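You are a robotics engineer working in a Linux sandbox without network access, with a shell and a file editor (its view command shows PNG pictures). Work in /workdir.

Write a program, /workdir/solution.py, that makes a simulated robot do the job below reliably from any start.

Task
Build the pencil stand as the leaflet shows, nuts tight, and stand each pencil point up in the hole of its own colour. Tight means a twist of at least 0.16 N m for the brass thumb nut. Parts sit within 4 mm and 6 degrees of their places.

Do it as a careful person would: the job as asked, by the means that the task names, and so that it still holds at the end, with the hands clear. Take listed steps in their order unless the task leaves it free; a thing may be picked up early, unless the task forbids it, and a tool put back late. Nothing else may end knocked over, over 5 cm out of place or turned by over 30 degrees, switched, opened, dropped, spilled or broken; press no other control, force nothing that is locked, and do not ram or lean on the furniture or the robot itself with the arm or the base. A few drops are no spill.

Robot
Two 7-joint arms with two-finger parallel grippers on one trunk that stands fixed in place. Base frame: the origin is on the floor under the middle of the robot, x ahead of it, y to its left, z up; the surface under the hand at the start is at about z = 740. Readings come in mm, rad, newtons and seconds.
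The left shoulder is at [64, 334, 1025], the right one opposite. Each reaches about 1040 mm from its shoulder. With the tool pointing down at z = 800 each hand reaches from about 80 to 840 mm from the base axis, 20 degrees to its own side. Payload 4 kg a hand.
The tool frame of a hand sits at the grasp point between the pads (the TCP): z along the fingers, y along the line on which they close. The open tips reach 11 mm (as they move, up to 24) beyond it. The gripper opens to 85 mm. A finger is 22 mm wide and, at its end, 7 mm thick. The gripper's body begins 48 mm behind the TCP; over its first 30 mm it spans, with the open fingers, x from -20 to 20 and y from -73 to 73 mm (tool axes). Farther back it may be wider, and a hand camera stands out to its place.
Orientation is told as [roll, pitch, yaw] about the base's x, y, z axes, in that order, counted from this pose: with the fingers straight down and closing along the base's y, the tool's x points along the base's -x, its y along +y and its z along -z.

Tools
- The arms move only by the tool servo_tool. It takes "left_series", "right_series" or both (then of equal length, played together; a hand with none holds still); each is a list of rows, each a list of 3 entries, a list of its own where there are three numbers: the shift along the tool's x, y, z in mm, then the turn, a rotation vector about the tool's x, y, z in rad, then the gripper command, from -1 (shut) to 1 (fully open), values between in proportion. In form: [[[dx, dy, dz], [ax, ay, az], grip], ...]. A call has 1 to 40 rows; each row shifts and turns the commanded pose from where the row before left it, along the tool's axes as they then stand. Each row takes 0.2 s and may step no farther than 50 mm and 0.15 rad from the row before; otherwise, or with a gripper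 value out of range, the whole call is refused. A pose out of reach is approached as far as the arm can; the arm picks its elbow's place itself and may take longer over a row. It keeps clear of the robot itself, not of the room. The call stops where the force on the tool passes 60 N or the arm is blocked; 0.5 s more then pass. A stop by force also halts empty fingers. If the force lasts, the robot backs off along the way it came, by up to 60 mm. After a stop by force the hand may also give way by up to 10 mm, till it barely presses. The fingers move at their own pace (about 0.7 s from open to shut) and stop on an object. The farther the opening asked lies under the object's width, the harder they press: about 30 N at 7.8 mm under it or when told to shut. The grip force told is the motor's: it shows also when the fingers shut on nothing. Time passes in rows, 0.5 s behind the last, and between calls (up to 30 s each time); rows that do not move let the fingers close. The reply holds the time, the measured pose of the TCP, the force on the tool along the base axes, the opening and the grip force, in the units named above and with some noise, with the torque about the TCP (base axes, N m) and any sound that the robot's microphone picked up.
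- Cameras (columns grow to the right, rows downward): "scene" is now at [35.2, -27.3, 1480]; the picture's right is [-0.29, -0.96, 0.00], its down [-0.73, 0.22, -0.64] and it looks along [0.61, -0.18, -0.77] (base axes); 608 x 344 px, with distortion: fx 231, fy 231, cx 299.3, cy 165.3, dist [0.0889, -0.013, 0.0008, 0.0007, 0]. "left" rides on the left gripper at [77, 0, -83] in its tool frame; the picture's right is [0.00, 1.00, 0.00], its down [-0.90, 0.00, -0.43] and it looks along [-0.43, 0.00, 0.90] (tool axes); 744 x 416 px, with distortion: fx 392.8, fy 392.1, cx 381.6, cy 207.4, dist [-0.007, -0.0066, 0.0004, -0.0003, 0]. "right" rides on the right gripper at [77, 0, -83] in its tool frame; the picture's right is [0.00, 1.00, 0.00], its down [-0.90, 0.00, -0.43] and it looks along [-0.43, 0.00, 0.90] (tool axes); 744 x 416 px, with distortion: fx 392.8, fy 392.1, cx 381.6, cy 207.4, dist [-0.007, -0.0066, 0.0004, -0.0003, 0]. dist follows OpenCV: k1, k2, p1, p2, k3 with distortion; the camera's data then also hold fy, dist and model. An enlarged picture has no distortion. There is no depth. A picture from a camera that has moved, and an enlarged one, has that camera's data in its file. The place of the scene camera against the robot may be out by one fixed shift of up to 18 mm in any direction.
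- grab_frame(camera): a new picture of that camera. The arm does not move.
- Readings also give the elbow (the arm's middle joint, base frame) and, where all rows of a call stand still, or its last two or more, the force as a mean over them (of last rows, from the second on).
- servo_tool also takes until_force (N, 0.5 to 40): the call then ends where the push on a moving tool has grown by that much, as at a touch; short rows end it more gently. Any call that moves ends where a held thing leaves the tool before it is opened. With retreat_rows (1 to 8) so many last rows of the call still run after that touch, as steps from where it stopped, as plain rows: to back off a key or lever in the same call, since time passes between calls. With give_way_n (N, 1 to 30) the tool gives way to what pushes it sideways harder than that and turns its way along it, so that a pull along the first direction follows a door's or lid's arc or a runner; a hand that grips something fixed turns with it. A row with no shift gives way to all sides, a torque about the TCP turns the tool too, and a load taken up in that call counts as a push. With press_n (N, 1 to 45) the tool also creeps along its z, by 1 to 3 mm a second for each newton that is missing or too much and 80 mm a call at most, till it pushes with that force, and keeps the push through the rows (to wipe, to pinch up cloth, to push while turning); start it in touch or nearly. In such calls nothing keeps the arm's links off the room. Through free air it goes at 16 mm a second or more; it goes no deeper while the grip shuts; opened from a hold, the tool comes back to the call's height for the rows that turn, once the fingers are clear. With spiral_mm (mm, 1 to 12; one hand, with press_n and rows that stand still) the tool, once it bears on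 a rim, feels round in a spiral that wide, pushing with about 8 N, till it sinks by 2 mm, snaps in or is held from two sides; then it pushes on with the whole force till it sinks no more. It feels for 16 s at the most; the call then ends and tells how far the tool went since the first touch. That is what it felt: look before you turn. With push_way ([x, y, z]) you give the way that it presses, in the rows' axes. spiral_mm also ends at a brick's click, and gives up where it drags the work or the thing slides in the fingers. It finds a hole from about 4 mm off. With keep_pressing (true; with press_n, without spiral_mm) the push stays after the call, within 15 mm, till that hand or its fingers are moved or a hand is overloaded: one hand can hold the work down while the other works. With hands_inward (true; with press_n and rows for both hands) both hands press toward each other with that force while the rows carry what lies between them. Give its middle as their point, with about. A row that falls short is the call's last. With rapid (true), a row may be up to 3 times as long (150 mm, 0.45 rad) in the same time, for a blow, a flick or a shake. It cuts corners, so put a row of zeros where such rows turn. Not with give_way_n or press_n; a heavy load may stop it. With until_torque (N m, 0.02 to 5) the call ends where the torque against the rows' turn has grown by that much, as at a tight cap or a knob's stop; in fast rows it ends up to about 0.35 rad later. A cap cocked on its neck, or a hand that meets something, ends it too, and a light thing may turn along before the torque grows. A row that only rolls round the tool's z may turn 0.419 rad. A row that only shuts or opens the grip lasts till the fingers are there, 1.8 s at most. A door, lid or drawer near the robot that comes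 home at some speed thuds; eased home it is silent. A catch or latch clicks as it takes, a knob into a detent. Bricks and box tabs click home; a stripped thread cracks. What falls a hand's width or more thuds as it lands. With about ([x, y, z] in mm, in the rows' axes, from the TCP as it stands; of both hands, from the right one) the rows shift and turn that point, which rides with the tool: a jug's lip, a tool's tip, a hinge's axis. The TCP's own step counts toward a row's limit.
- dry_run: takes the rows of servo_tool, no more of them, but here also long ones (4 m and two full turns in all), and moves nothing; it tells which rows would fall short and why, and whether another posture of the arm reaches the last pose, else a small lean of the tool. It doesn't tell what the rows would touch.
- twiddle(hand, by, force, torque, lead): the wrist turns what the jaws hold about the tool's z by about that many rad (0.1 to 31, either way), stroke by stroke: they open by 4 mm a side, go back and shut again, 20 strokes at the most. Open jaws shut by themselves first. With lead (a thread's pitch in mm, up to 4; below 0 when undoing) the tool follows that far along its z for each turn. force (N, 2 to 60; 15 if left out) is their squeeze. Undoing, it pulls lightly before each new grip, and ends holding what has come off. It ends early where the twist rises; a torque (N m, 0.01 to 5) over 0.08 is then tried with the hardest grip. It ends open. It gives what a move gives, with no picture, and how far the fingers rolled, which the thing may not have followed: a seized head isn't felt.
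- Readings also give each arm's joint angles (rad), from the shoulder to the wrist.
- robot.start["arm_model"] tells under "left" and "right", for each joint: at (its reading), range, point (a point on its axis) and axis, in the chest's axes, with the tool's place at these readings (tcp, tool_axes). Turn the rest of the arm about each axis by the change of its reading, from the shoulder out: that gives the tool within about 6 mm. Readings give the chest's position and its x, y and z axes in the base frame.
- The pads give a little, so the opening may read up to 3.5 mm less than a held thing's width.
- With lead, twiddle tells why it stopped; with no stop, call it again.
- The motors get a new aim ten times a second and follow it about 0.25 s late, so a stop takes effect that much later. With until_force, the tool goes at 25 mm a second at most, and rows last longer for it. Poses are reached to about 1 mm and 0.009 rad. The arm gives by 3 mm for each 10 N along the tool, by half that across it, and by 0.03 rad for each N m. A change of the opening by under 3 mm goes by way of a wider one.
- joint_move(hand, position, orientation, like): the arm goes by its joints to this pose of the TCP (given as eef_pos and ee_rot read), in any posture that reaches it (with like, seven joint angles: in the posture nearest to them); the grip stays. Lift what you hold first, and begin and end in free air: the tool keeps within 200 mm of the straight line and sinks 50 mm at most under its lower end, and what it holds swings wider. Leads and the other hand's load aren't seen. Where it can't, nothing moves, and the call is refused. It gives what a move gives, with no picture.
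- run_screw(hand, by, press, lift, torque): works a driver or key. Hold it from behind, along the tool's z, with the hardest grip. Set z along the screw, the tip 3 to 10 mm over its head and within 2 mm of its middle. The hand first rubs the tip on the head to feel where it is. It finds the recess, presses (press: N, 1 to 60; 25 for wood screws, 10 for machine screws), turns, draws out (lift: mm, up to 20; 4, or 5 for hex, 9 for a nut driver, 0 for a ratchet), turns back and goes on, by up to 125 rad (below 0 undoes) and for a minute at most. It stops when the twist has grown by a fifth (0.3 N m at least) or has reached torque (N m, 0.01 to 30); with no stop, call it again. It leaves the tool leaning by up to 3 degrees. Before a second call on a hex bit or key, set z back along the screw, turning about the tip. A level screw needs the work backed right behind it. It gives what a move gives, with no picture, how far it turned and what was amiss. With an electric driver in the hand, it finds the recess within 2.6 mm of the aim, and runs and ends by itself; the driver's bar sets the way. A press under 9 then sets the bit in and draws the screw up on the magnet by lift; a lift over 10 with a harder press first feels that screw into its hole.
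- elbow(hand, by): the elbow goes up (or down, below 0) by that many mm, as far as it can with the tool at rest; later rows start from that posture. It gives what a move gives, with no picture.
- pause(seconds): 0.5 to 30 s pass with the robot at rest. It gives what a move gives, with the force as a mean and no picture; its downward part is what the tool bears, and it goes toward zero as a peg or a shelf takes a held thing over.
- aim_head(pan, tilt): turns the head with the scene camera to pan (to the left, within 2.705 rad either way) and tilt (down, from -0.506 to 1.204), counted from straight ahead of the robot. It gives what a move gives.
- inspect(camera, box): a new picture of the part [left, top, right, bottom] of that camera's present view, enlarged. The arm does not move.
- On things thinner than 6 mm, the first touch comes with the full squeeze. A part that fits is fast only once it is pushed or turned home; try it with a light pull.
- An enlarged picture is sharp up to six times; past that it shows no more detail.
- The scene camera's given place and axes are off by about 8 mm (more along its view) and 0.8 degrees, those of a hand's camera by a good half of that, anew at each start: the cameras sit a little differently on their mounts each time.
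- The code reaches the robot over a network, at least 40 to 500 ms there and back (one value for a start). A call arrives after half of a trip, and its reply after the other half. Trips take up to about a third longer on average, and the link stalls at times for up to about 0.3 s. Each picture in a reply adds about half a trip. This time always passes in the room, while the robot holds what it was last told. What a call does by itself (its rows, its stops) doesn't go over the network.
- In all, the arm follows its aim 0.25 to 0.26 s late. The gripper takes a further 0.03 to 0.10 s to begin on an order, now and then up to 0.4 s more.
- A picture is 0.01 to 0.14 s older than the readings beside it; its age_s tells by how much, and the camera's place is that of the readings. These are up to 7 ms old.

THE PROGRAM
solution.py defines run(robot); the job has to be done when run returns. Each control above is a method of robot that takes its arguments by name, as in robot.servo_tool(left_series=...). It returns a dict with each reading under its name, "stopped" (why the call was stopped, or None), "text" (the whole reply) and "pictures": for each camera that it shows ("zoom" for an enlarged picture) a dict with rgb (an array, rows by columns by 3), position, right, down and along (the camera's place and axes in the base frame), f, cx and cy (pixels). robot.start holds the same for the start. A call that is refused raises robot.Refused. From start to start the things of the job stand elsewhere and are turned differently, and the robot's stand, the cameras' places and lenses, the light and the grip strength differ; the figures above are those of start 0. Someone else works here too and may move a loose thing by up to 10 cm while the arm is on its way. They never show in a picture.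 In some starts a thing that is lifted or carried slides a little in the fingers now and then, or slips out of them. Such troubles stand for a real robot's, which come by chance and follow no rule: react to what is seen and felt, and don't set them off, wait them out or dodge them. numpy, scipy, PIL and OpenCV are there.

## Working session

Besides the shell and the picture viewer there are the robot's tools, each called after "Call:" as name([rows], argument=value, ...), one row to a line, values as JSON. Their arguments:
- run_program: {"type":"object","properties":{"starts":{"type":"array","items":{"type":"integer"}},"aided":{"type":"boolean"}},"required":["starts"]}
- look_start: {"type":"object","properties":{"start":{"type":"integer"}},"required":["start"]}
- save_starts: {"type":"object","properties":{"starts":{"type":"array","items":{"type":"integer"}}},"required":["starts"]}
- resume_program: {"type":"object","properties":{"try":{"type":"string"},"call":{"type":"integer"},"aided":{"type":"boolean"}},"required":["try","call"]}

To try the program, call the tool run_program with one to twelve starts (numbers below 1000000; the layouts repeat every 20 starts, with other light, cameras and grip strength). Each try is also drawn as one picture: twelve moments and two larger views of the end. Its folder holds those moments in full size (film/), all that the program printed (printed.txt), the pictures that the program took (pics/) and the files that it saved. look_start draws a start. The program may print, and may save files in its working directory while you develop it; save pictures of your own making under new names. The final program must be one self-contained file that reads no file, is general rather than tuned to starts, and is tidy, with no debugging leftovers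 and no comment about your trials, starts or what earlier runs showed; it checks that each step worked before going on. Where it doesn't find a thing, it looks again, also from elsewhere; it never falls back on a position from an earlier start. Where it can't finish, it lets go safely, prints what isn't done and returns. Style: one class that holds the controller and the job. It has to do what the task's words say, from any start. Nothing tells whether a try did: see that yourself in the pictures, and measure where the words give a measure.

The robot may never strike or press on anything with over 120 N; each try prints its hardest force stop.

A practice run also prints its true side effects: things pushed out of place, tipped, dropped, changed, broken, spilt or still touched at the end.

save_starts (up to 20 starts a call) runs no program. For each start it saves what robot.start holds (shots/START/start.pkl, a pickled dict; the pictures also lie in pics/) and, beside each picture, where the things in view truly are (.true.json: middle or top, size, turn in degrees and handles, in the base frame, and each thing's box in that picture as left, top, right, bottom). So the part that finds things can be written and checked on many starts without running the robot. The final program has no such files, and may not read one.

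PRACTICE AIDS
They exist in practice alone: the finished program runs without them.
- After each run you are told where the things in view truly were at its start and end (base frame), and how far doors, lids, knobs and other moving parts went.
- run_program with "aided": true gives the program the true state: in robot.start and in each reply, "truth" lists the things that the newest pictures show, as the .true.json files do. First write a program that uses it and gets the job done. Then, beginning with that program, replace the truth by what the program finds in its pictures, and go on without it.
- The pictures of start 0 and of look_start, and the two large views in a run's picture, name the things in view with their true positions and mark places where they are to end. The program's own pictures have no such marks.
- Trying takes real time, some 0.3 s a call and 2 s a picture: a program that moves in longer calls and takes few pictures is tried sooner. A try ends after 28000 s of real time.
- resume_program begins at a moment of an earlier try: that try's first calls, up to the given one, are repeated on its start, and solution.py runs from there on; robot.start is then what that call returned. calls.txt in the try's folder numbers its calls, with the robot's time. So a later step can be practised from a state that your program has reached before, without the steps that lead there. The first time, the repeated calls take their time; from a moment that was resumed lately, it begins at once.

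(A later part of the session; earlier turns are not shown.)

```bash
cd /workdir; ls; ls dev; wc -l dev/*.py; cat dev/build.sh
```

```text
__pycache__
dev
pics
runs
shots
solution.py
start0
tmp
base.py
build.sh
ctl0.py
data.py
ed.py
harness.py
kin.py
lg.py
lib.py
mont.py
p1_geom.py
p2_vision.py
p3_parts.py
p3b_pencils.py
p4_plan.py
p5_job.py
p6_parts.py
p7_pencils.py
pm.py
survey_run.py
tail_parts.py
tail_pen.py
tail_survey.py
vis0.py
   63 dev/base.py
   85 dev/ctl0.py
   29 dev/data.py
    9 dev/ed.py
   41 dev/harness.py
   44 dev/kin.py
   15 dev/lg.py
    4 dev/lib.py
   14 dev/mont.py
  109 dev/p1_geom.py
  232 dev/p2_vision.py
  235 dev/p3_parts.py
  112 dev/p3b_pencils.py
   72 dev/p4_plan.py
  328 dev/p5_job.py
  213 dev/p6_parts.py
  109 dev/p7_pencils.py
   10 dev/pm.py
   27 dev/survey_run.py
   15 dev/tail_parts.py
   44 dev/tail_pen.py
   17 dev/tail_survey.py
   55 dev/vis0.py
 1882 total
#!/bin/bash
# build.sh [tail]  -> solution.py (with a tail: dev harness included)
cd /workdir
if [ -z "$1" ]; then cat $(ls dev/p[1-9]*_*.py | LC_ALL=C sort) dev/final_tail.py > solution.py; else cat $(ls dev/p[1-9]*_*.py | LC_ALL=C sort) dev/harness.py dev/tail_$1.py > solution.py; fi
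python3 -m pyflakes solution.py 2>/dev/null || python3 -m py_compile solution.py
```

```bash
cd /workdir; cat dev/p1_geom.py dev/p2_vision.py
```

```text
import math
from itertools import product
from operator import itemgetter
from types import SimpleNamespace as Item

import cv2
import numpy as np
from scipy import ndimage
from scipy.optimize import least_squares, linear_sum_assignment
from scipy.spatial import cKDTree
from scipy.spatial.transform import Rotation

rad = math.radians
UP = np.array([0.0, 0.0, 1.0])
HANDS = ("left", "right")
TABLE = 740.0
UPPER_ARM, FOREARM, WRIST = 420.8, 314.5, 309.5
CAMERA_AT = np.array([77.0, 0.0, -83.0])
CAMERA_AXES = np.array([[0, -0.903, -0.43], [1, 0, 0], [0, -0.43, 0.903]])
SIGHTLINE = np.array([-0.334, 0.0, 0.943])
TABLE_COLOUR = np.array([120, 132, 134], np.float32)
HOLE_CIRCLE, HOLE_RADIUS, STUD_CIRCLE = 56.0, 4.65, 36.0
BASE_TOP = 766.0
RADIUS = {"base": 71.5, "stud": 3.0, "spacer": 9.0, "ring": 69.5, "nut": 11.5, "cup": 20.0, "pencil": 3.8}
LENGTH = {"base": 26.0, "stud": 66.0, "spacer": 50.0, "ring": 8.0, "nut": 10.0, "cup": 85.0, "pencil": 175.0}
WIDTH = {"spacer": 18.0, "ring": 51.0, "nut": 23.0, "cup": 40.0, "pencil": 7.6}
NUT_COLLAR, NUT_PITCH, NUT_TORQUE = 4.0, 1.0, 0.22
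PENCIL_CONE, POCKET_DEPTH = 13.0, 10.0
CHAMFER = {"base": 2.0, "ring": 1.2}
PAINTS = {"red": (171, 40, 40), "orange": (196, 108, 30), "yellow": (195, 170, 25), "green": (55, 125, 40),
          "teal": (35, 130, 135), "blue": (45, 70, 160), "purple": (108, 68, 150), "pink": (204, 126, 165),
          "white": (205, 203, 205), "grey": (128, 130, 135), "black": (45, 42, 42), "brown": (110, 70, 45)}
WOOD = (160, 115, 90)
LACQUERS = {"red": (151, 19, 20), "orange": (177, 85, 16), "yellow": (157, 126, 9), "green": (66, 148, 44),
            "teal": (17, 147, 156), "blue": (36, 63, 171), "purple": (99, 40, 141), "pink": (172, 89, 121),
            "white": (156, 149, 147), "grey": (114, 113, 120), "black": (30, 22, 24), "brown": (105, 58, 26)}


def altered(item, **changes):
    return Item(**{**vars(item), **changes})


def unit(v):
    v = np.asarray(v, float)
    return v / np.maximum(np.linalg.norm(v, axis=-1, keepdims=True), 1e-9)


def norm(v):
    return float(np.linalg.norm(v))


def wrap(angle, period=2 * math.pi):
    return (angle + period / 2) % period - period / 2


def level(angle):
    return np.array([math.cos(angle), math.sin(angle), 0.0])


def bearing(v):
    return math.atan2(v[1], v[0])


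def turn(rotvec):
    return cv2.Rodrigues(np.array(rotvec, float))[0]


def turn_of(R):
    return Rotation.from_matrix(R).as_rotvec()


def swing(a, b):
    """The rotation vector of the shortest turn that takes direction a to b."""
    axis = np.cross(a, b)
    return unit(axis) * math.atan2(norm(axis), np.dot(a, b))


def tool_axes(heading, lean=0.0):
    """Fingers down with the camera toward heading, then the tips swung that way by lean."""
    x = level(heading) * math.cos(lean) + UP * math.sin(lean)
    z = level(heading) * math.sin(lean) - UP * math.cos(lean)
    return np.c_[x, np.cross(z, x), z]


def wrist_distance(shoulder, p, R):
    return norm(p - WRIST * R[:, 2] - shoulder)


def roll_of(shoulder, p, R):
    """The hand's roll, counted from the posture with the camera facing away from the shoulder."""
    plain = turn(swing(-UP, R[:, 2])) @ tool_axes(bearing(p - WRIST * R[:, 2] - shoulder))
    return math.atan2(R[:, 0] @ plain[:, 1], R[:, 0] @ plain[:, 0])


def reach(shoulder, p, R):
    """How far (mm) a pose lies within the reach of an arm with its elbow up and its wrist bent down."""
    span = p - WRIST * R[:, 2] - shoulder
    d, side = norm(span), unit(np.cross(UP, span))
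    bend = math.acos(np.clip((FOREARM ** 2 + d * d - UPPER_ARM ** 2) / (2 * FOREARM * d), -1, 1))
    forearm = turn(side * bend) @ span / d
    return min(729 - d, d - 280, (span - FOREARM * forearm) @ np.cross(side, UP) - 80,
               200 * (R[:, 2] @ np.cross(side, forearm) - 0.2), 200 * (R[:, 2] @ forearm + 0.35),
               200 * (rad(140) - abs(roll_of(shoulder, p, R))), norm((shoulder + span)[:2] * [1, 0.7]) - 200)


def strain(shoulder, p, R):
    """A cost that grows as the hand leans and rolls."""
    return 60 * (1 + R[2, 2]) + 8 * abs(roll_of(shoulder, p, R))

# Pictures. A view is one picture with its camera's place and the camera's shared corrections.

def make_view(picture, camera, distance=400.0, gap=85.0):
    u, _, vt = np.linalg.svd(np.c_[picture["right"], picture["down"], picture["along"]])
    view = Item(image=cv2.GaussianBlur(picture["rgb"].astype(np.float32), (0, 0), 0.9), camera=camera,
                place=np.array(picture["position"], float), axes=u @ vt, f=picture["f"], distance=distance,
                middle=np.array([picture["cx"], picture["cy"]]), clear=np.ones(picture["rgb"].shape[:2], np.uint8))
    tool = view.axes @ CAMERA_AXES.T
    fingers = list(zip(*hand_boxes(gap)))[:8]
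    return covered(view, [view.place + (middle - CAMERA_AT + (half + 1.5) * CORNERS) @ tool.T for middle, half in fingers])


def eye(view):
    return view.place + view.camera.bias + view.axes @ view.camera.mount[:3]


def sight(view):
    return view.axes @ turn(view.camera.mount[3:] / 1000)


def project(view, points):
    q = (points - eye(view)) @ sight(view)
    return q[..., :2] / np.maximum(q[..., 2:], 1.0) * view.f + view.middle


def ray(view, pixels):
    q = (np.asarray(pixels, float) - view.middle) / view.f
    return np.concatenate([q, np.ones_like(q[..., :1])], -1) @ sight(view).T


def at_height(view, pixels, z):
    d = ray(view, pixels)
    return eye(view) + d * (z - eye(view)[2]) / np.minimum(d[..., 2:], -0.01)


def inside(view, pixels, margin=1):
    size = np.array(view.image.shape[1::-1])
    return np.all((pixels >= margin) & (pixels <= size - 1 - margin), -1)


def sample(image, pixels):
    grid = pixels.reshape(-1, pixels.shape[-2], 2).astype(np.float32)
    values = cv2.remap(image, grid, None, cv2.INTER_LINEAR, borderMode=cv2.BORDER_REPLICATE)
    return values.reshape(pixels.shape[:-1] + image.shape[2:])


def shows(view, pixels, margin=1):
    """Which of the pixels lie in the picture and are not covered."""
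    return inside(view, pixels, margin) * sample(view.clear, pixels)


def covered(view, bodies):
    """The view with the pictures of these convex bodies (each given by its points) marked as covered."""
    clear = view.clear.copy()
    for points in bodies:
        cv2.fillConvexPoly(clear, cv2.convexHull(np.int32(project(view, points))), 0)
    return altered(view, clear=clear)


def balanced(view):
    return view.image * view.camera.gain


def table_colour(view):
    """The colour of the commonest tint in the picture."""
    colours = view.image[::4, ::4].reshape(-1, 3)
    colours = colours[colours.min(1) > 60]
    tint = np.log(colours[:, [0, 2]] / colours[:, 1:2])
    counts, red, blue = np.histogram2d(*tint.T, bins=60, range=[[-0.3, 0.3]] * 2)
    i, j = np.unravel_index(cv2.GaussianBlur(counts, (0, 0), 1.5).argmax(), counts.shape)
    return np.median(colours[np.hypot(tint[:, 0] - red[i] - 0.005, tint[:, 1] - blue[j] - 0.005) < 0.03], 0)


def floor_plan(centre, half, step):
    """A level grid of points; its columns run along x and its rows along y."""
    x, y = np.meshgrid(*[np.arange(-h, h + step / 2, step) for h in np.broadcast_to(half, 2)])
    return np.stack([x, y, 0 * x], -1) + centre


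def around(centre, radius, angles):
    angles = np.asarray(angles, float)
    return centre + radius * np.stack([np.cos(angles), np.sin(angles), 0 * angles], -1)


def circles(centres, radius, count=20):
    """Points and tangents of level circles."""
    angles = np.arange(count) * 2 * math.pi / count
    points = around(np.reshape(centres, (-1, 1, 3)), radius, angles)
    return points.reshape(-1, 3), np.tile(around(0, 1, angles + math.pi / 2), (len(points), 1))


def find_edges(view, points, tangents, reach, strength):
    """Searches across an outline, within reach (mm), for the best edge at each point."""
    pixels = project(view, points)
    along = unit(project(view, points + 0.1 * tangents) - pixels)
    outward = np.c_[-along[:, 1], along[:, 0]]
    scale = view.f / norm(points.mean(0) - eye(view))
    steps = np.arange(-reach * scale - 2, reach * scale + 2.5, 0.5)
    profile = sample(balanced(view), pixels[:, None] + outward[:, None] * steps[:, None])
    score = strength(profile[:, :-4], profile[:, 4:]) * np.exp(-0.3 * (steps[2:-2] / steps[0]) ** 2)
    k, i = score[:, 1:-1].argmax(1) + 1, np.arange(len(points))
    a, b, c = score[i, k - 1], score[i, k], score[i, k + 1]
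    shift = steps[k + 2] + np.clip((a - c) / (4 * np.minimum(a - 2 * b + c, -1e-6)), -0.5, 0.5)
    visible = shows(view, pixels, 3)
    return pixels + outward * shift[:, None], outward / scale, np.clip(b / 12, 0, 1) * (b >= np.maximum(a, c)) * visible, visible


def contrast(inner, outer):
    return np.linalg.norm(outer - inner, axis=-1) / 1.7


def darker_inside(inner, outer):
    return (outer - inner).mean(-1)


def fit_outline(views, outline, guess, slack, reaches, strength=contrast, camera=None):
    """Fits outline(x, view) to the edges in the views; with camera, its mount is fitted too.

    Returns x and the share of the visible outline that lies on an edge."""
    n = len(guess)
    x = np.r_[guess, camera.mount if camera else []]
    prior, slack = x.copy(), np.r_[slack, [5.0] * 3 + [10.0] * 3 if camera else []]

    def misses(x):
        if camera:
            camera.mount = x[n:].copy()
        return np.concatenate([((project(v, outline(x[:n], v)[0]) - found) * outward).sum(1)
                               for v, (found, outward, *_) in zip(views, edges)])

    for reach in reaches:
        edges = [find_edges(v, *outline(x[:n], v), reach, strength) for v in views]
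        weight, soft = np.concatenate([e[2] for e in edges]), max(reach / 4, 0.2)
        for _ in range(3):
            miss = misses(x)
            slope = np.stack([(misses(x + 1e-3 * d) - miss) / 1e-3 for d in np.eye(len(x))], 1)
            trust = weight / (soft ** 2 + miss ** 2)
            x = x - np.linalg.solve(slope.T * trust @ slope + np.diag(slack ** -2.0),
                                    slope.T @ (trust * miss) + (x - prior) / slack ** 2)
        miss = misses(x)
    return x[:n], float(weight @ (np.abs(miss) < 0.6) / max(sum(e[3].sum() for e in edges), 0.3 * len(miss)))


# The base and the ring. A wheel's pose is x, y, z of its top and the angle of its first (red) hole.

def holes_of(wheel):
    return around(wheel[:3], HOLE_CIRCLE, wheel[3] - np.arange(12) * math.pi / 6)


def studs_of(wheel):
    return around(wheel[:3], STUD_CIRCLE, wheel[3] - math.pi / 4 - np.arange(3) * 2 * math.pi / 3)


def without_glare(image, step):
    return image - cv2.GaussianBlur(image.mean(2), (0, 0), 4 / step)[..., None]


def wheel_pattern(kind, angle, step):
    grid = floor_plan(np.zeros(3), step * math.ceil(68 / step), step)
    radius = np.linalg.norm(grid, axis=-1)
    sector = np.round((angle - np.arctan2(grid[..., 1], grid[..., 0])) * 6 / math.pi).astype(int) % 12
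    pattern = np.array(list(PAINTS.values()) if kind == "ring" else [(170, 165, 160)] * 12, np.float32)[sector]
    pattern[np.linalg.norm(grid - holes_of(np.r_[0, 0, 0, angle])[sector], axis=-1) < 5] = (85, 75, 65)
    return without_glare(cv2.GaussianBlur(pattern, (0, 0), 0.7), step), np.float32((radius > 46) & (radius < 66))


def match_wheel(view, kind, centre, half, step, angles):
    """The best match of the wheel's pattern within half (mm) of centre: its score and pose."""
    edge = math.ceil(68 / step)
    grid = floor_plan(np.asarray(centre, float), np.add(half, edge * step), step)
    pixels = project(view, grid)
    plan = sample(cv2.GaussianBlur(balanced(view), (0, 0), 0.3 * step * view.f / norm(eye(view) - centre)), pixels)
    plan = without_glare(plan, step) * inside(view, pixels)[..., None]
    band = wheel_pattern(kind, 0, step)[1]
    spread = sum(cv2.matchTemplate(c * c, band, cv2.TM_CCORR) - cv2.matchTemplate(c, band, cv2.TM_CCORR) ** 2 / band.sum()
                 for c in cv2.split(plan))
    best = -1.0, None
    for angle in angles:
        pattern = wheel_pattern(kind, angle, step)[0]
        pattern = (pattern - pattern[band > 0].mean(0)) * band[..., None]
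        score = cv2.matchTemplate(plan, pattern / norm(pattern), cv2.TM_CCORR) / np.sqrt(np.abs(spread) + 50 * band.sum())
        i, j = np.unravel_index(score.argmax(), score.shape)
        if score[i, j] > best[0]:
            best = float(score[i, j]), np.r_[grid[i + edge, j + edge], angle]
    return best


def find_wheel(view, kind, centre, half):
    angles = np.arange(0, 360, 10) if kind == "ring" else np.arange(0, 30, 3)
    _, wheel = match_wheel(view, kind, centre, half, 2.5, np.radians(angles))
    return match_wheel(view, kind, wheel[:3], 5, 1.0, wheel[3] + np.radians(np.arange(-7, 8)))


def fit_wheel(views, kind, sightings, camera=None, known=None):
    """The pose that explains the wheel's rough pose in each view, made exact on its edges.

    With camera its mount is fitted too, and a known pose then gives the height and the angle."""
    period = 2 * math.pi if kind == "ring" else math.pi / 6
    first = sightings[0] if known is None else known
    seen = [project(v, holes_of(np.r_[s[:3], first[3] + wrap(s[3] - first[3], period)]))
            for v, s in zip(views, sightings)]
    slack = [20.0, 20.0, 5.0 if len(views) > 1 and known is None else 0.01, 1.0 if known is None else 0.003]

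    def misses(x):
        if camera:
            camera.mount = x[4:].copy()
        return np.concatenate([(project(v, holes_of(x)) - s).ravel() for v, s in zip(views, seen)]
                              + [(x[:4] - first) / slack, x[4:] / 3])

    wheel = least_squares(misses, np.r_[first, camera.mount if camera else []]).x
    misses(wheel)
    return fit_wheel_edges(views, kind, wheel[:4], slack, camera)


def fit_wheel_edges(views, kind, wheel, slack, camera=None, reaches=(1.5, 1, 0.6, 0.6)):
    """Fits a wheel's pose, which may go on with its tilts about x and y, to the edges of its holes."""
    def outline(x, view):
        points, tangents = circles(holes_of(x) - UP * CHAMFER[kind], HOLE_RADIUS)
        if kind == "ring":
            points, tangents = [np.vstack(pair) for pair in zip((points, tangents), circles(x[:3], 45.0, 120))]
        tilt = turn(np.r_[x[4:], 0, 0, 0][:3])
        return x[:3] + (points - x[:3]) @ tilt.T, tangents @ tilt.T

    return fit_outline(views, outline, wheel, slack, reaches, contrast if kind == "ring" else darker_inside, camera)


def fit_camera(views, base, known=None):
    """Fits the mount of the views' camera together with the pose of the base."""
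    for half in (25, 6):
        sightings = [find_wheel(v, "base", base[:3], half)[1] for v in views]
        base, share = fit_wheel(views, "base", sightings, views[0].camera, known)
    return base, share
```

```bash
cd /workdir; cat dev/p3_parts.py dev/p3b_pencils.py dev/p4_plan.py
```

```text
# Every part is a cylinder: its kind, its middle (at), and an axis toward the end that belongs on top.

def part_at(kind, at, axis=UP, **more):
    return Item(kind=kind, at=np.array(at[:3], float), axis=unit(axis), **more)


def end_of(part, side):
    return part.at + side * part.axis * LENGTH[part.kind] / 2


def underside(part):
    upright, collar = abs(part.axis[2]), NUT_COLLAR * (part.kind == "nut" and part.axis[2] > 0.95)
    return part.at[2] - collar - upright * LENGTH[part.kind] / 2 - math.sqrt(max(1 - upright ** 2, 0)) * RADIUS[part.kind]


def standing_on(kind, foot, **more):
    return part_at(kind, foot - underside(part_at(kind, np.zeros(3))) * UP, **more)


def carried(part, p, R):
    moved = altered(part, at=p + R @ part.at, axis=R @ part.axis)
    if part.kind == "ring":
        moved.red = R @ part.red
    return moved


def in_tool(part, p, R):
    return carried(part, -R.T @ p, R.T)


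def across(axis):
    u = unit(np.cross(axis, [0.3, 0.5, 0.1]))
    return u, np.cross(axis, u)


def distance_to(part, points):
    along = (points - part.at) @ part.axis
    side = np.linalg.norm(points - part.at - along[..., None] * part.axis, axis=-1) - RADIUS[part.kind]
    end = np.abs(along) - LENGTH[part.kind] / 2
    return np.hypot(np.maximum(side, 0), np.maximum(end, 0)) + np.minimum(np.maximum(side, end), 0)


def surface(part):
    radius, length = RADIUS[part.kind], LENGTH[part.kind]
    u, v = across(part.axis)
    hoops = [(radius, h) for h in np.linspace(-length / 2, length / 2, 2 + int(length / 7))]
    hoops += [(r, side * length / 2) for r in np.arange(radius - 7, 0, -7) for side in (-1, 1)]
    return np.vstack([part.at + h * part.axis + around(0, r, np.linspace(0, 2 * math.pi, 7 + int(r)))[:, :2] @ [u, v]
                      for r, h in hoops])


def silhouette(part, origin):
    """Points and tangents of a part's outline as seen from origin."""
    at, axis, radius, length = part.at, part.axis, RADIUS[part.kind], LENGTH[part.kind]
    height = (origin - at) @ axis
    u = unit(origin - at - height * axis)
    v = np.cross(axis, u)
    limb = math.acos(min(radius / max((origin - at) @ u, 1e-3), 0.99))
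    steps = np.linspace(-0.95, 0.95, 24)[:, None]
    cone = PENCIL_CONE * (part.kind == "pencil")
    points, tangents = [], []
    for side in (-1, 1):
        rim = radius * (math.cos(limb) * u + side * math.sin(limb) * v)
        points.append(at + rim + (steps * (length - cone) - cone) / 2 * axis)
        tangents.append(np.tile(side * axis, (len(steps), 1)))
        facing = side * height > length / 2
        angles = math.pi + steps * (math.pi - limb) if facing else steps * limb
        if side < 0 or not cone:
            points.append(end_of(part, side) + radius * (np.cos(angles) * u + np.sin(angles) * v))
            tangents.append((np.cos(angles) * v - np.sin(angles) * u) * (side if facing else -side))
    for side in (-1, 1) if cone else ():
        flank = cone * axis - side * radius * v
        points.append(end_of(part, 1) - (0.55 + 0.4 * steps[::3]) * flank)
        tangents.append(np.tile(side * unit(flank), (len(points[-1]), 1)))
    return np.vstack(points), np.vstack(tangents)


def looks_like(kind, colours):
    r, g, b = np.moveaxis(colours + 2.0, -1, 0)
    if kind == "nut":
        return (g - b > 0.36 * r) & (g > 0.55 * r) & (g < 1.05 * r) & (r > 35)
    if kind == "spacer":
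        return (r - g > 0.0014 * r * r - 0.02 * r) & (g > 0.48 * r) & (b - g < 0.06 * r) & (g - b < 4 + 0.6 * (r - g)) & (r < 140)
    if kind == "cup":
        return (g - r > 0.1 * g + 0.0012 * g * g) & (np.abs(g - b) < 0.15 * g + 2) & (g < 105)
    if kind == "board":
        return (r > 1.08 * g) & (r < 1.4 * g) & (g > 1.12 * b) & (g < 1.55 * b) & (r > 100)
    if kind == "leaflet":
        return (r > 0.97 * g) & (r < 1.18 * b) & (g > 95)
    return (r > 2.2 * g) & (r > 2.2 * b) & (r > 40)


def tidy(mask, close, least):
    """Fills gaps narrower than close and drops what is narrower than least (in pixels)."""
    mask = mask.astype(np.uint8)
    for operation, size in ((cv2.MORPH_CLOSE, close), (cv2.MORPH_OPEN, least)):
        mask = cv2.morphologyEx(mask, operation, cv2.getStructuringElement(cv2.MORPH_ELLIPSE, (int(size) | 1,) * 2))
    return mask


def mask_of(view, kind, least=9.0):
    scale = view.f / view.distance
    return tidy(looks_like(kind, balanced(view)), 3 * scale, least * scale)


def votes_for(views, kind, points, least=9.0, hidden=()):
    """For each point: in how many views it has the kind's colour, and in how many it shows at all."""
    votes, shown = np.zeros((2,) + points.shape[:-1])
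    for view in views:
        pixels = project(view, points)
        visible = shows(covered(view, hidden), pixels)
        votes += visible * sample(mask_of(view, kind, least), pixels)
        shown += visible
    return votes, shown


def lookalikes(kind, ring):
    """The ring's painted fields that could pass for a part of this kind."""
    spread = np.radians([-19, 0, 19])
    return [np.vstack([around(end_of(ring, 1), r, bearing(ring.red) - k * math.pi / 6 + spread) for r in (41, 74)])
            for k, paint in enumerate(PAINTS.values()) if looks_like(kind, np.outer([0.6, 1], paint)).any()]


def blobs(mask):
    labels, _ = ndimage.label(mask)
    return [labels == k for k in 1 + np.argsort(-np.bincount(labels.ravel())[1:])[:12]]


def fit_part(views, part, shift, tilt, reaches):
    """The part moved onto the edges in the views, and the share of its outline that lies on them."""
    if part.kind == "ring":
        lean = swing(UP, part.axis)
        x, share = fit_wheel_edges(views, "ring", np.r_[end_of(part, 1), bearing(part.red @ turn(lean)), lean[:2]],
                                   np.r_[np.broadcast_to(shift, 3), 0.05, tilt, tilt], reaches=reaches)
        R = turn(np.r_[x[4:], 0])
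        return altered(part, at=x[:3] - 4 * R[:, 2], axis=R[:, 2], red=R @ level(x[3])), share
    u, v = across(part.axis)

    def posed(x):
        return altered(part, at=x[:3], axis=unit(part.axis + x[3] * u + x[4] * v))

    def off_lacquer(inner, outer):
        painted = (np.arange(len(inner)) < 72)[:, None]
        return contrast(inner, outer) * (1 - 0.7 * painted) + 80 * painted * (
            colour_gap(outer, part.lacquer) - colour_gap(inner, part.lacquer))

    x, share = fit_outline(views, lambda x, view: silhouette(posed(x), eye(view)), np.r_[part.at, 0, 0],
                           np.r_[np.broadcast_to(shift, 3), tilt, tilt], reaches,
                           off_lacquer if part.kind == "pencil" else contrast)
    return posed(x), share


def turned_to_fit(views, base, parts):
    """The base's pose, turned by whole pockets until the parts on it (in its own frame) are where they show."""
    def agreement(pose):
        return sum(fit_part(views, carried(part, pose[:3], turn(pose[3] * UP)), 0.3, 1e-3, (0.6,))[1] for part in parts)

    return max((base + [0, 0, 0, k * math.pi / 6] for k in range(12)), key=agreement)


def filled(view, part):
    """The share of the part's picture that has the part's colour."""
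    pixels = project(view, surface(part) * 0.8 + part.at * 0.2)[None]
    visible = shows(view, pixels)
    return float((looks_like(part.kind, sample(balanced(view), pixels)) * visible).sum() / max(visible.sum(), 1))


def in_sight(view, part):
    return np.mean(shows(view, project(view, surface(part)))) > 0.8


def open_end_up(views, cup):
    """The cup with its axis toward the end that looks dark inside."""
    evidence = 0.0
    for view in views:
        facing = unit(eye(view) - cup.at) @ cup.axis
        side = math.copysign(1, facing)
        mouth = end_of(cup, side) + around(0, 10, np.arange(12))[:, :2] @ across(cup.axis)
        colours = sample(balanced(view), project(view, mouth)[None])
        evidence += facing * (np.mean(looks_like("cup", colours) & (colours[..., 1] < 45)) - 0.4)
    return part_at("cup", cup.at, cup.axis * math.copysign(1, evidence))


def find_parts(views, kind, centre, half, known=()):
    """The parts of a kind on which the views agree, best first, leaving out what lies in known parts."""
    layers = np.arange(TABLE + 3, TABLE + 130, 5.0)
    grid = floor_plan(np.r_[centre[:2], 0], half, 5.0)[None] + layers[:, None, None, None] * UP
    hidden = [patch for ring in known if ring.kind == "ring" for patch in lookalikes(kind, ring)]
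    votes, shown = votes_for(views, kind, grid, hidden=hidden)
    solid = (votes >= 2) & (votes > 0.55 * shown)
    for part in known:
        solid[solid] = distance_to(part, grid[solid]) > 5
    found = []
    for blob in blobs(solid):
        points, weights = grid[blob], (votes[blob] / shown[blob]) ** 4
        if len(points) * 125 < 0.25 * math.pi * RADIUS[kind] ** 2 * LENGTH[kind]:
            break
        middle = np.average(points, 0, weights)
        axes = [level(rad(a)) for a in range(0, 180, 45)] if kind == "nut" else \
            [np.linalg.eigh(np.cov(points.T, aweights=weights))[1][:, 2]]
        guesses = [part_at(kind, middle, axis) for axis in [UP] + axes]
        guesses += [standing_on(kind, np.r_[middle[:2], floor]) for floor in (TABLE, TABLE + 8)]
        near = [v for v in views if in_sight(v, part_at(kind, middle))]
        if len(near) < 2:
            continue
        fits = [fit_part(near, guess, 10, 0.3, (RADIUS[kind] / 2, 3, 1.5, 1)) for guess in guesses]
        part, share = max(fits, key=lambda fit: fit[1] * (1 + 0.2 * abs(fit[0].axis[2])))
        part.axis = part.axis * math.copysign(1, part.axis[2])
        part = open_end_up(near, part) if kind == "cup" else part
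        part.score = share * np.mean([filled(v, part) for v in near])
        found.append(part)
    return sorted(found, key=lambda part: -part.score)


def find_flat(views, kind, z, centre, half):
    """Points of the largest level patch of the kind's colour."""
    grid = floor_plan(np.r_[centre[:2], z], half, 4.0)
    votes, shown = votes_for(views, kind, grid, 3.0)
    patch = blobs(tidy((votes >= 1) & (votes > 0.55 * shown), 5, 7))
    if not patch:
        return np.zeros((0, 3))
    outline = cv2.boxPoints(cv2.minAreaRect(cv2.findNonZero(patch[0].astype(np.uint8))))
    return grid[cv2.fillConvexPoly(np.zeros(votes.shape, np.uint8), np.int32(np.round(outline)), 1) > 0]


def find_leaflet(views, base):
    """Points on the leaflet, which leans back from its foot."""
    grid = floor_plan(np.array([850, -150, TABLE + 2]), (200, 500), 5.0)
    votes, shown = votes_for(views, "leaflet", grid, 6.0)
    patch = blobs(tidy((votes >= 2) & (votes > 0.7 * shown) & (distance_to(base, grid) > 25), 3, 5))
    if not patch:
        return np.zeros((0, 3))
    foot = np.array([row[mask][0] for row, mask in zip(grid, patch[0]) if mask.any()])[::2]
    return np.vstack([foot + h * np.array([0.4, 0, 1]) for h in range(0, 300, 12)])

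# Pencils. The axis of a pencil runs toward its point.

def find_bars(view, centre, half):
    """Level bars about as wide and as long as a pencil, best first."""
    grid = floor_plan(centre, norm(np.broadcast_to(half, 2)), 1.5)
    pixels = project(view, grid)
    shown = shows(view, pixels) * np.all(np.abs(grid - centre)[..., :2] < half, -1)
    plan = np.dstack([sample(balanced(view), pixels), shown]).astype(np.float32)
    size, middle = plan.shape[1::-1], (len(plan) - 1) / 2
    peaks = []
    for angle in range(0, 180, 3):
        turned = cv2.blur(cv2.warpAffine(plan, cv2.getRotationMatrix2D((middle, middle), angle, 1), size), (21, 3))
        near, far = [np.sqrt(cv2.transform(cv2.pow(np.roll(turned, -k, 0) - turned, 2), np.float32([[1, 1, 1, 0]])))
                     for k in (5, 10)]
        ridge = np.maximum(np.minimum(near, np.roll(near, 5, 0)) - 0.4 * np.roll(far, 5, 0), 0) * (turned[..., 3] > 0.9)
        score = cv2.blur(ridge / (ridge + 12), (101, 1))
        for row, column in np.argwhere((score > 0.3) & (score == cv2.dilate(score, np.ones((9, 61))))):
            along = level(rad(angle))
            at = centre + 1.5 * ((column - middle) * along + (row - middle) * np.cross(UP, along))
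            peaks.append(part_at("pencil", at, along, score=score[row, column]))
    bars = []
    for bar in sorted(peaks, key=lambda bar: -bar.score):
        if all(abs(bar.axis @ other.axis) < 0.9 or distance_to(other, bar.at) > 4 for other in bars):
            bars.append(bar)
    return bars[:24]


def colours_along(view, pencil, places, width=2.4):
    """The pencil's colour, less its shine, at these places (mm from its middle), and whether the view shows them."""
    side = width * unit(np.cross(pencil.axis, eye(view) - pencil.at))
    pixels = project(view, pencil.at + places[:, None, None] * pencil.axis + np.outer(np.linspace(-1, 1, 5), side))
    return np.percentile(sample(balanced(view), pixels), 35, axis=1), shows(view, pixels).all(1)


def lacquer_of(views, pencil):
    colours = np.vstack([colours[shown] for colours, shown in (colours_along(v, pencil, np.arange(-65.0, 65)) for v in views)])
    return np.median(colours, 0) if len(colours) else np.zeros(3)


def colour_gap(a, b, brightness=0.4):
    """How much two colours differ, counting their brightness only in part."""
    d = np.log(np.add(a, 35) / np.add(b, 35))
    return np.linalg.norm(d - (1 - brightness) * d.mean(-1, keepdims=True), axis=-1)


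def fit_ends(views, pencil, slide):
    """The pencil slid (by up to slide mm) and turned so that its paint ends and its bare wood lie as seen."""
    places, s = np.arange(-95.0 - slide, 96 + slide), np.arange(-95, 96)

    def likeness(colour, width, brightness, tolerance):
        seen = [colours_along(view, pencil, places, width) for view in views]
        total = sum(shown * np.clip(1.5 - colour_gap(colours, colour, brightness) / tolerance, 0, 1) for colours, shown in seen)
        return (total + 0.04) / (sum(shown for _, shown in seen) + 0.1)

    painted, wooden = likeness(pencil.lacquer, 2.2, 0.3, 0.26), likeness(WOOD, 1.4, 0.15, 0.17)
    ends = np.select([s < -87, s < -80, s < 68, s < 75, s < 82], [-1, 1, 0, 1, -1]) / 15
    cone = np.select([s < -88, s < 76, s < 81], [-0.5 / 7, 0, 1 / 5]) - 0.1 * (np.abs(s - 87) < 3)
    scores = np.array([np.correlate(painted, ends[::way]) + np.correlate(wooden, cone[::way]) for way in (1, -1)]) / 2
    back, k = np.unravel_index(scores.argmax(), scores.shape)
    return altered(pencil, at=pencil.at + (k - slide) * pencil.axis, axis=(1 - 2 * back) * pencil.axis), scores.max()


def raised_to_fit(views, bar):
    """The bar, found in the first view, with its ends moved along that view's rays to where the others show it."""
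    heights = TABLE + np.arange(4.0, 55, 2.0)
    butts, tips = [np.array([at_height(views[0], project(views[0], end_of(bar, side)), z) for z in heights]) for side in (-1, 1)]
    s = np.linspace(0.15, 0.85, 30)[:, None]
    lines = butts[:, None, None] * (1 - s) + tips[None, :, None] * s
    score = -0.003 * np.abs(heights[:, None] - heights) - 0.0005 * (heights[:, None] + heights)
    for view in views[1:]:
        side = unit(np.cross(bar.axis, eye(view) - bar.at))
        for offset, sign in ((-6.5, 1), (-2.3, -1), (2.3, -1), (6.5, 1)):
            colours = sample(balanced(view), project(view, lines + offset * side))
            score += sign * np.minimum(colour_gap(colours, bar.lacquer), 0.5).mean(-1)
    i, j = np.unravel_index(score.argmax(), score.shape)
    return altered(bar, at=(butts[i] + tips[j]) / 2, axis=unit(tips[j] - butts[i]))


def fit_pencil(views, pencil, shift, tilt, *slides):
    """The pencil moved onto its edges and ends, with a score for how well the views bear it out."""
    for slide in slides:
        pencil = fit_part(views, altered(pencil, lacquer=lacquer_of(views, pencil)), shift, tilt, (3, 1.5))[0]
        pencil, ends = fit_ends(views, pencil, slide)
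    pencil, share = fit_part(views, altered(pencil, lacquer=lacquer_of(views, pencil)), shift, tilt, (1.5, 1))
    return altered(pencil, score=share * ends)


def find_pencils(views, centre, half):
    """The lying pencils that the views show within half (mm) of centre, best first."""
    pencils = []
    for view in views:
        others = [other for other in views if other is not view]
        for bar in find_bars(view, np.r_[centre[:2], TABLE + 12], half):
            if any(norm(project(view, bar.at) - pixels) < 4 for p in pencils if p.score > 0.6
                   for pixels in project(view, p.at + np.outer(np.arange(-40, 40), p.axis))):
                continue
            bar = fit_pencil([view], bar, (4, 4, 0.01), 0.04, 35)
            pencils.append(fit_pencil(views, raised_to_fit([view] + others, bar), 4, 0.04, 20))
    found = []
    for pencil in sorted(pencils, key=lambda pencil: -pencil.score):
        if pencil.score > 0.2 and all(distance_to(other, pencil.at) > 2 or abs(other.axis @ pencil.axis) < 0.9 for other in found):
            found.append(pencil)
    return found


def name_pencils(pencils, colours):
    """Gives each of the colours to the pencil that matches it best, if any does."""
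    cost = np.array([[colour_gap(p.lacquer, LACQUERS[c]) - 0.3 * p.score for c in colours] for p in pencils])
    cost = np.minimum(cost.reshape(len(pencils), len(colours)), 0.25)
    return [altered(pencils[i], colour=colours[j]) for i, j in zip(*linear_sum_assignment(cost)) if cost[i, j] < 0.25]


# The shape of a hand, and room for it.

def fingertip(gap):
    return 24.2 - 57.15 + math.sqrt(57.15 ** 2 - (gap / 2 - 5.5) ** 2)


def hand_boxes(gap):
    """Middles and half sizes of boxes, in the tool's frame, that hold the hand at this opening."""
    t, h = fingertip(gap), gap / 2
    finger = [(-11, 11, h, h + 7, t - 8, t), (-11, 11, h, h + 14, t - 40, t - 7),
              (-19, 19, h + 4, h + 26, t - 50, t - 37), (-19, 19, h + 4, h + 40, t - 64, t - 43),
              (-20, 20, 12, min(h + 56, 74), t - 90, t - 52)]
    boxes = [(a, b, *sorted((side * c, side * d)), e, f) for a, b, c, d, e, f in finger for side in (-1, 1)]
    boxes += [(-20, 20, -45, 45, -80, -48), (-20, 20, -74, 74, -90, -60), (-38, 38, -45, 45, -140, -78),
              (-54, 99, -19, 19, -165, -79), (-50, 50, -50, 50, -370, -130)]
    boxes = np.reshape(boxes, (-1, 3, 2))
    return boxes.mean(2), np.diff(boxes)[..., 0] / 2


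def hand_points(p, R, gap):
    """Points all over a hand."""
    lattice = np.array(list(product((-1, 0, 1), (-1, 0, 1), np.linspace(-1, 1, 5))))
    return p + np.vstack([middle + half * lattice for middle, half in zip(*hand_boxes(gap))]) @ R.T


def clearance(points, p, R, gap, held=None):
    """The least distance of the points from the hand and from what it holds."""
    q = (points - p) @ R
    q = q[(np.abs(q[:, :2]).max(1) < 190) & (q[:, 2] < 200)]
    if not len(q):
        return 50.0
    middles, halves = hand_boxes(gap)
    out = np.abs(q[:, None] - middles) - halves
    least = (np.linalg.norm(np.maximum(out, 0), axis=-1) + np.minimum(out.max(-1), 0)).min()
    return min(least, distance_to(held, q).min() if held else 50.0, 50.0)


def lowest(p, R, gap):
    middles, halves = hand_boxes(gap)
    return p[2] + (middles @ R[2] - halves @ np.abs(R[2])).min()


def grips_on(part):
    """Ways to grip a part near its top: a cost, the tool's pose, and the part with its axis toward that top."""
    tip = fingertip(WIDTH[part.kind])
    if part.kind == "ring":
        for heading, lean, side in product(range(0, 360, 10), (0, 10), (-1, 1)):
            R = tool_axes(rad(heading), rad(lean))
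            yield 3 * lean, part.at + 44 * side * R[:, 1] - 2.8 * UP + 11 * R[2, 0] * UP - tip * R[:, 2], R, part
        return
    down, bites = {"spacer": (12, (12, 6)), "nut": (5, (4, 2, 0)), "cup": (5, (6, 3))}[part.kind]
    if part.axis[2] < 0.995 and part.kind != "nut":
        down, bites = 16, (10, 7, 4, 2)
    for side in (1,) if part.kind == "cup" or part.axis[2] > 0.5 else (1, -1):
        top = altered(part, axis=side * part.axis)
        for heading, lean in product(range(0, 360, 15), range(-50, 51, 5)):
            R = tool_axes(bearing(top.axis) + rad(heading), rad(lean))
            skew = math.acos(np.clip(-R[:, 2] @ top.axis, -1, 1))
            if abs(R[:, 1] @ top.axis) < 0.1 and skew < rad(141):
                R = turn(swing(R[:, 1], unit(R[:, 1] - top.axis * (R[:, 1] @ top.axis)))) @ R
                for bite in bites:
                    pinch = end_of(top, 1) - down * top.axis
                    yield 50 * skew + 3 * (bites[0] - bite), pinch - (tip - bite) * R[:, 2], R, top


def poses_for(held, goal):
    """The tool's poses that put what it holds at the goal."""
    R = turn(swing(held.axis, goal.axis)) if held.axis @ goal.axis > -0.9 else \
        turn(swing(-held.axis, goal.axis)) @ turn(math.pi * across(held.axis)[0])
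    spins = [bearing(goal.red) - bearing(R @ held.red)] if goal.kind == "ring" else np.radians(range(0, 360, 10))
    return [(goal.at - Q @ held.at, Q) for Q in (turn(goal.axis * spin) @ R for spin in spins)]
```

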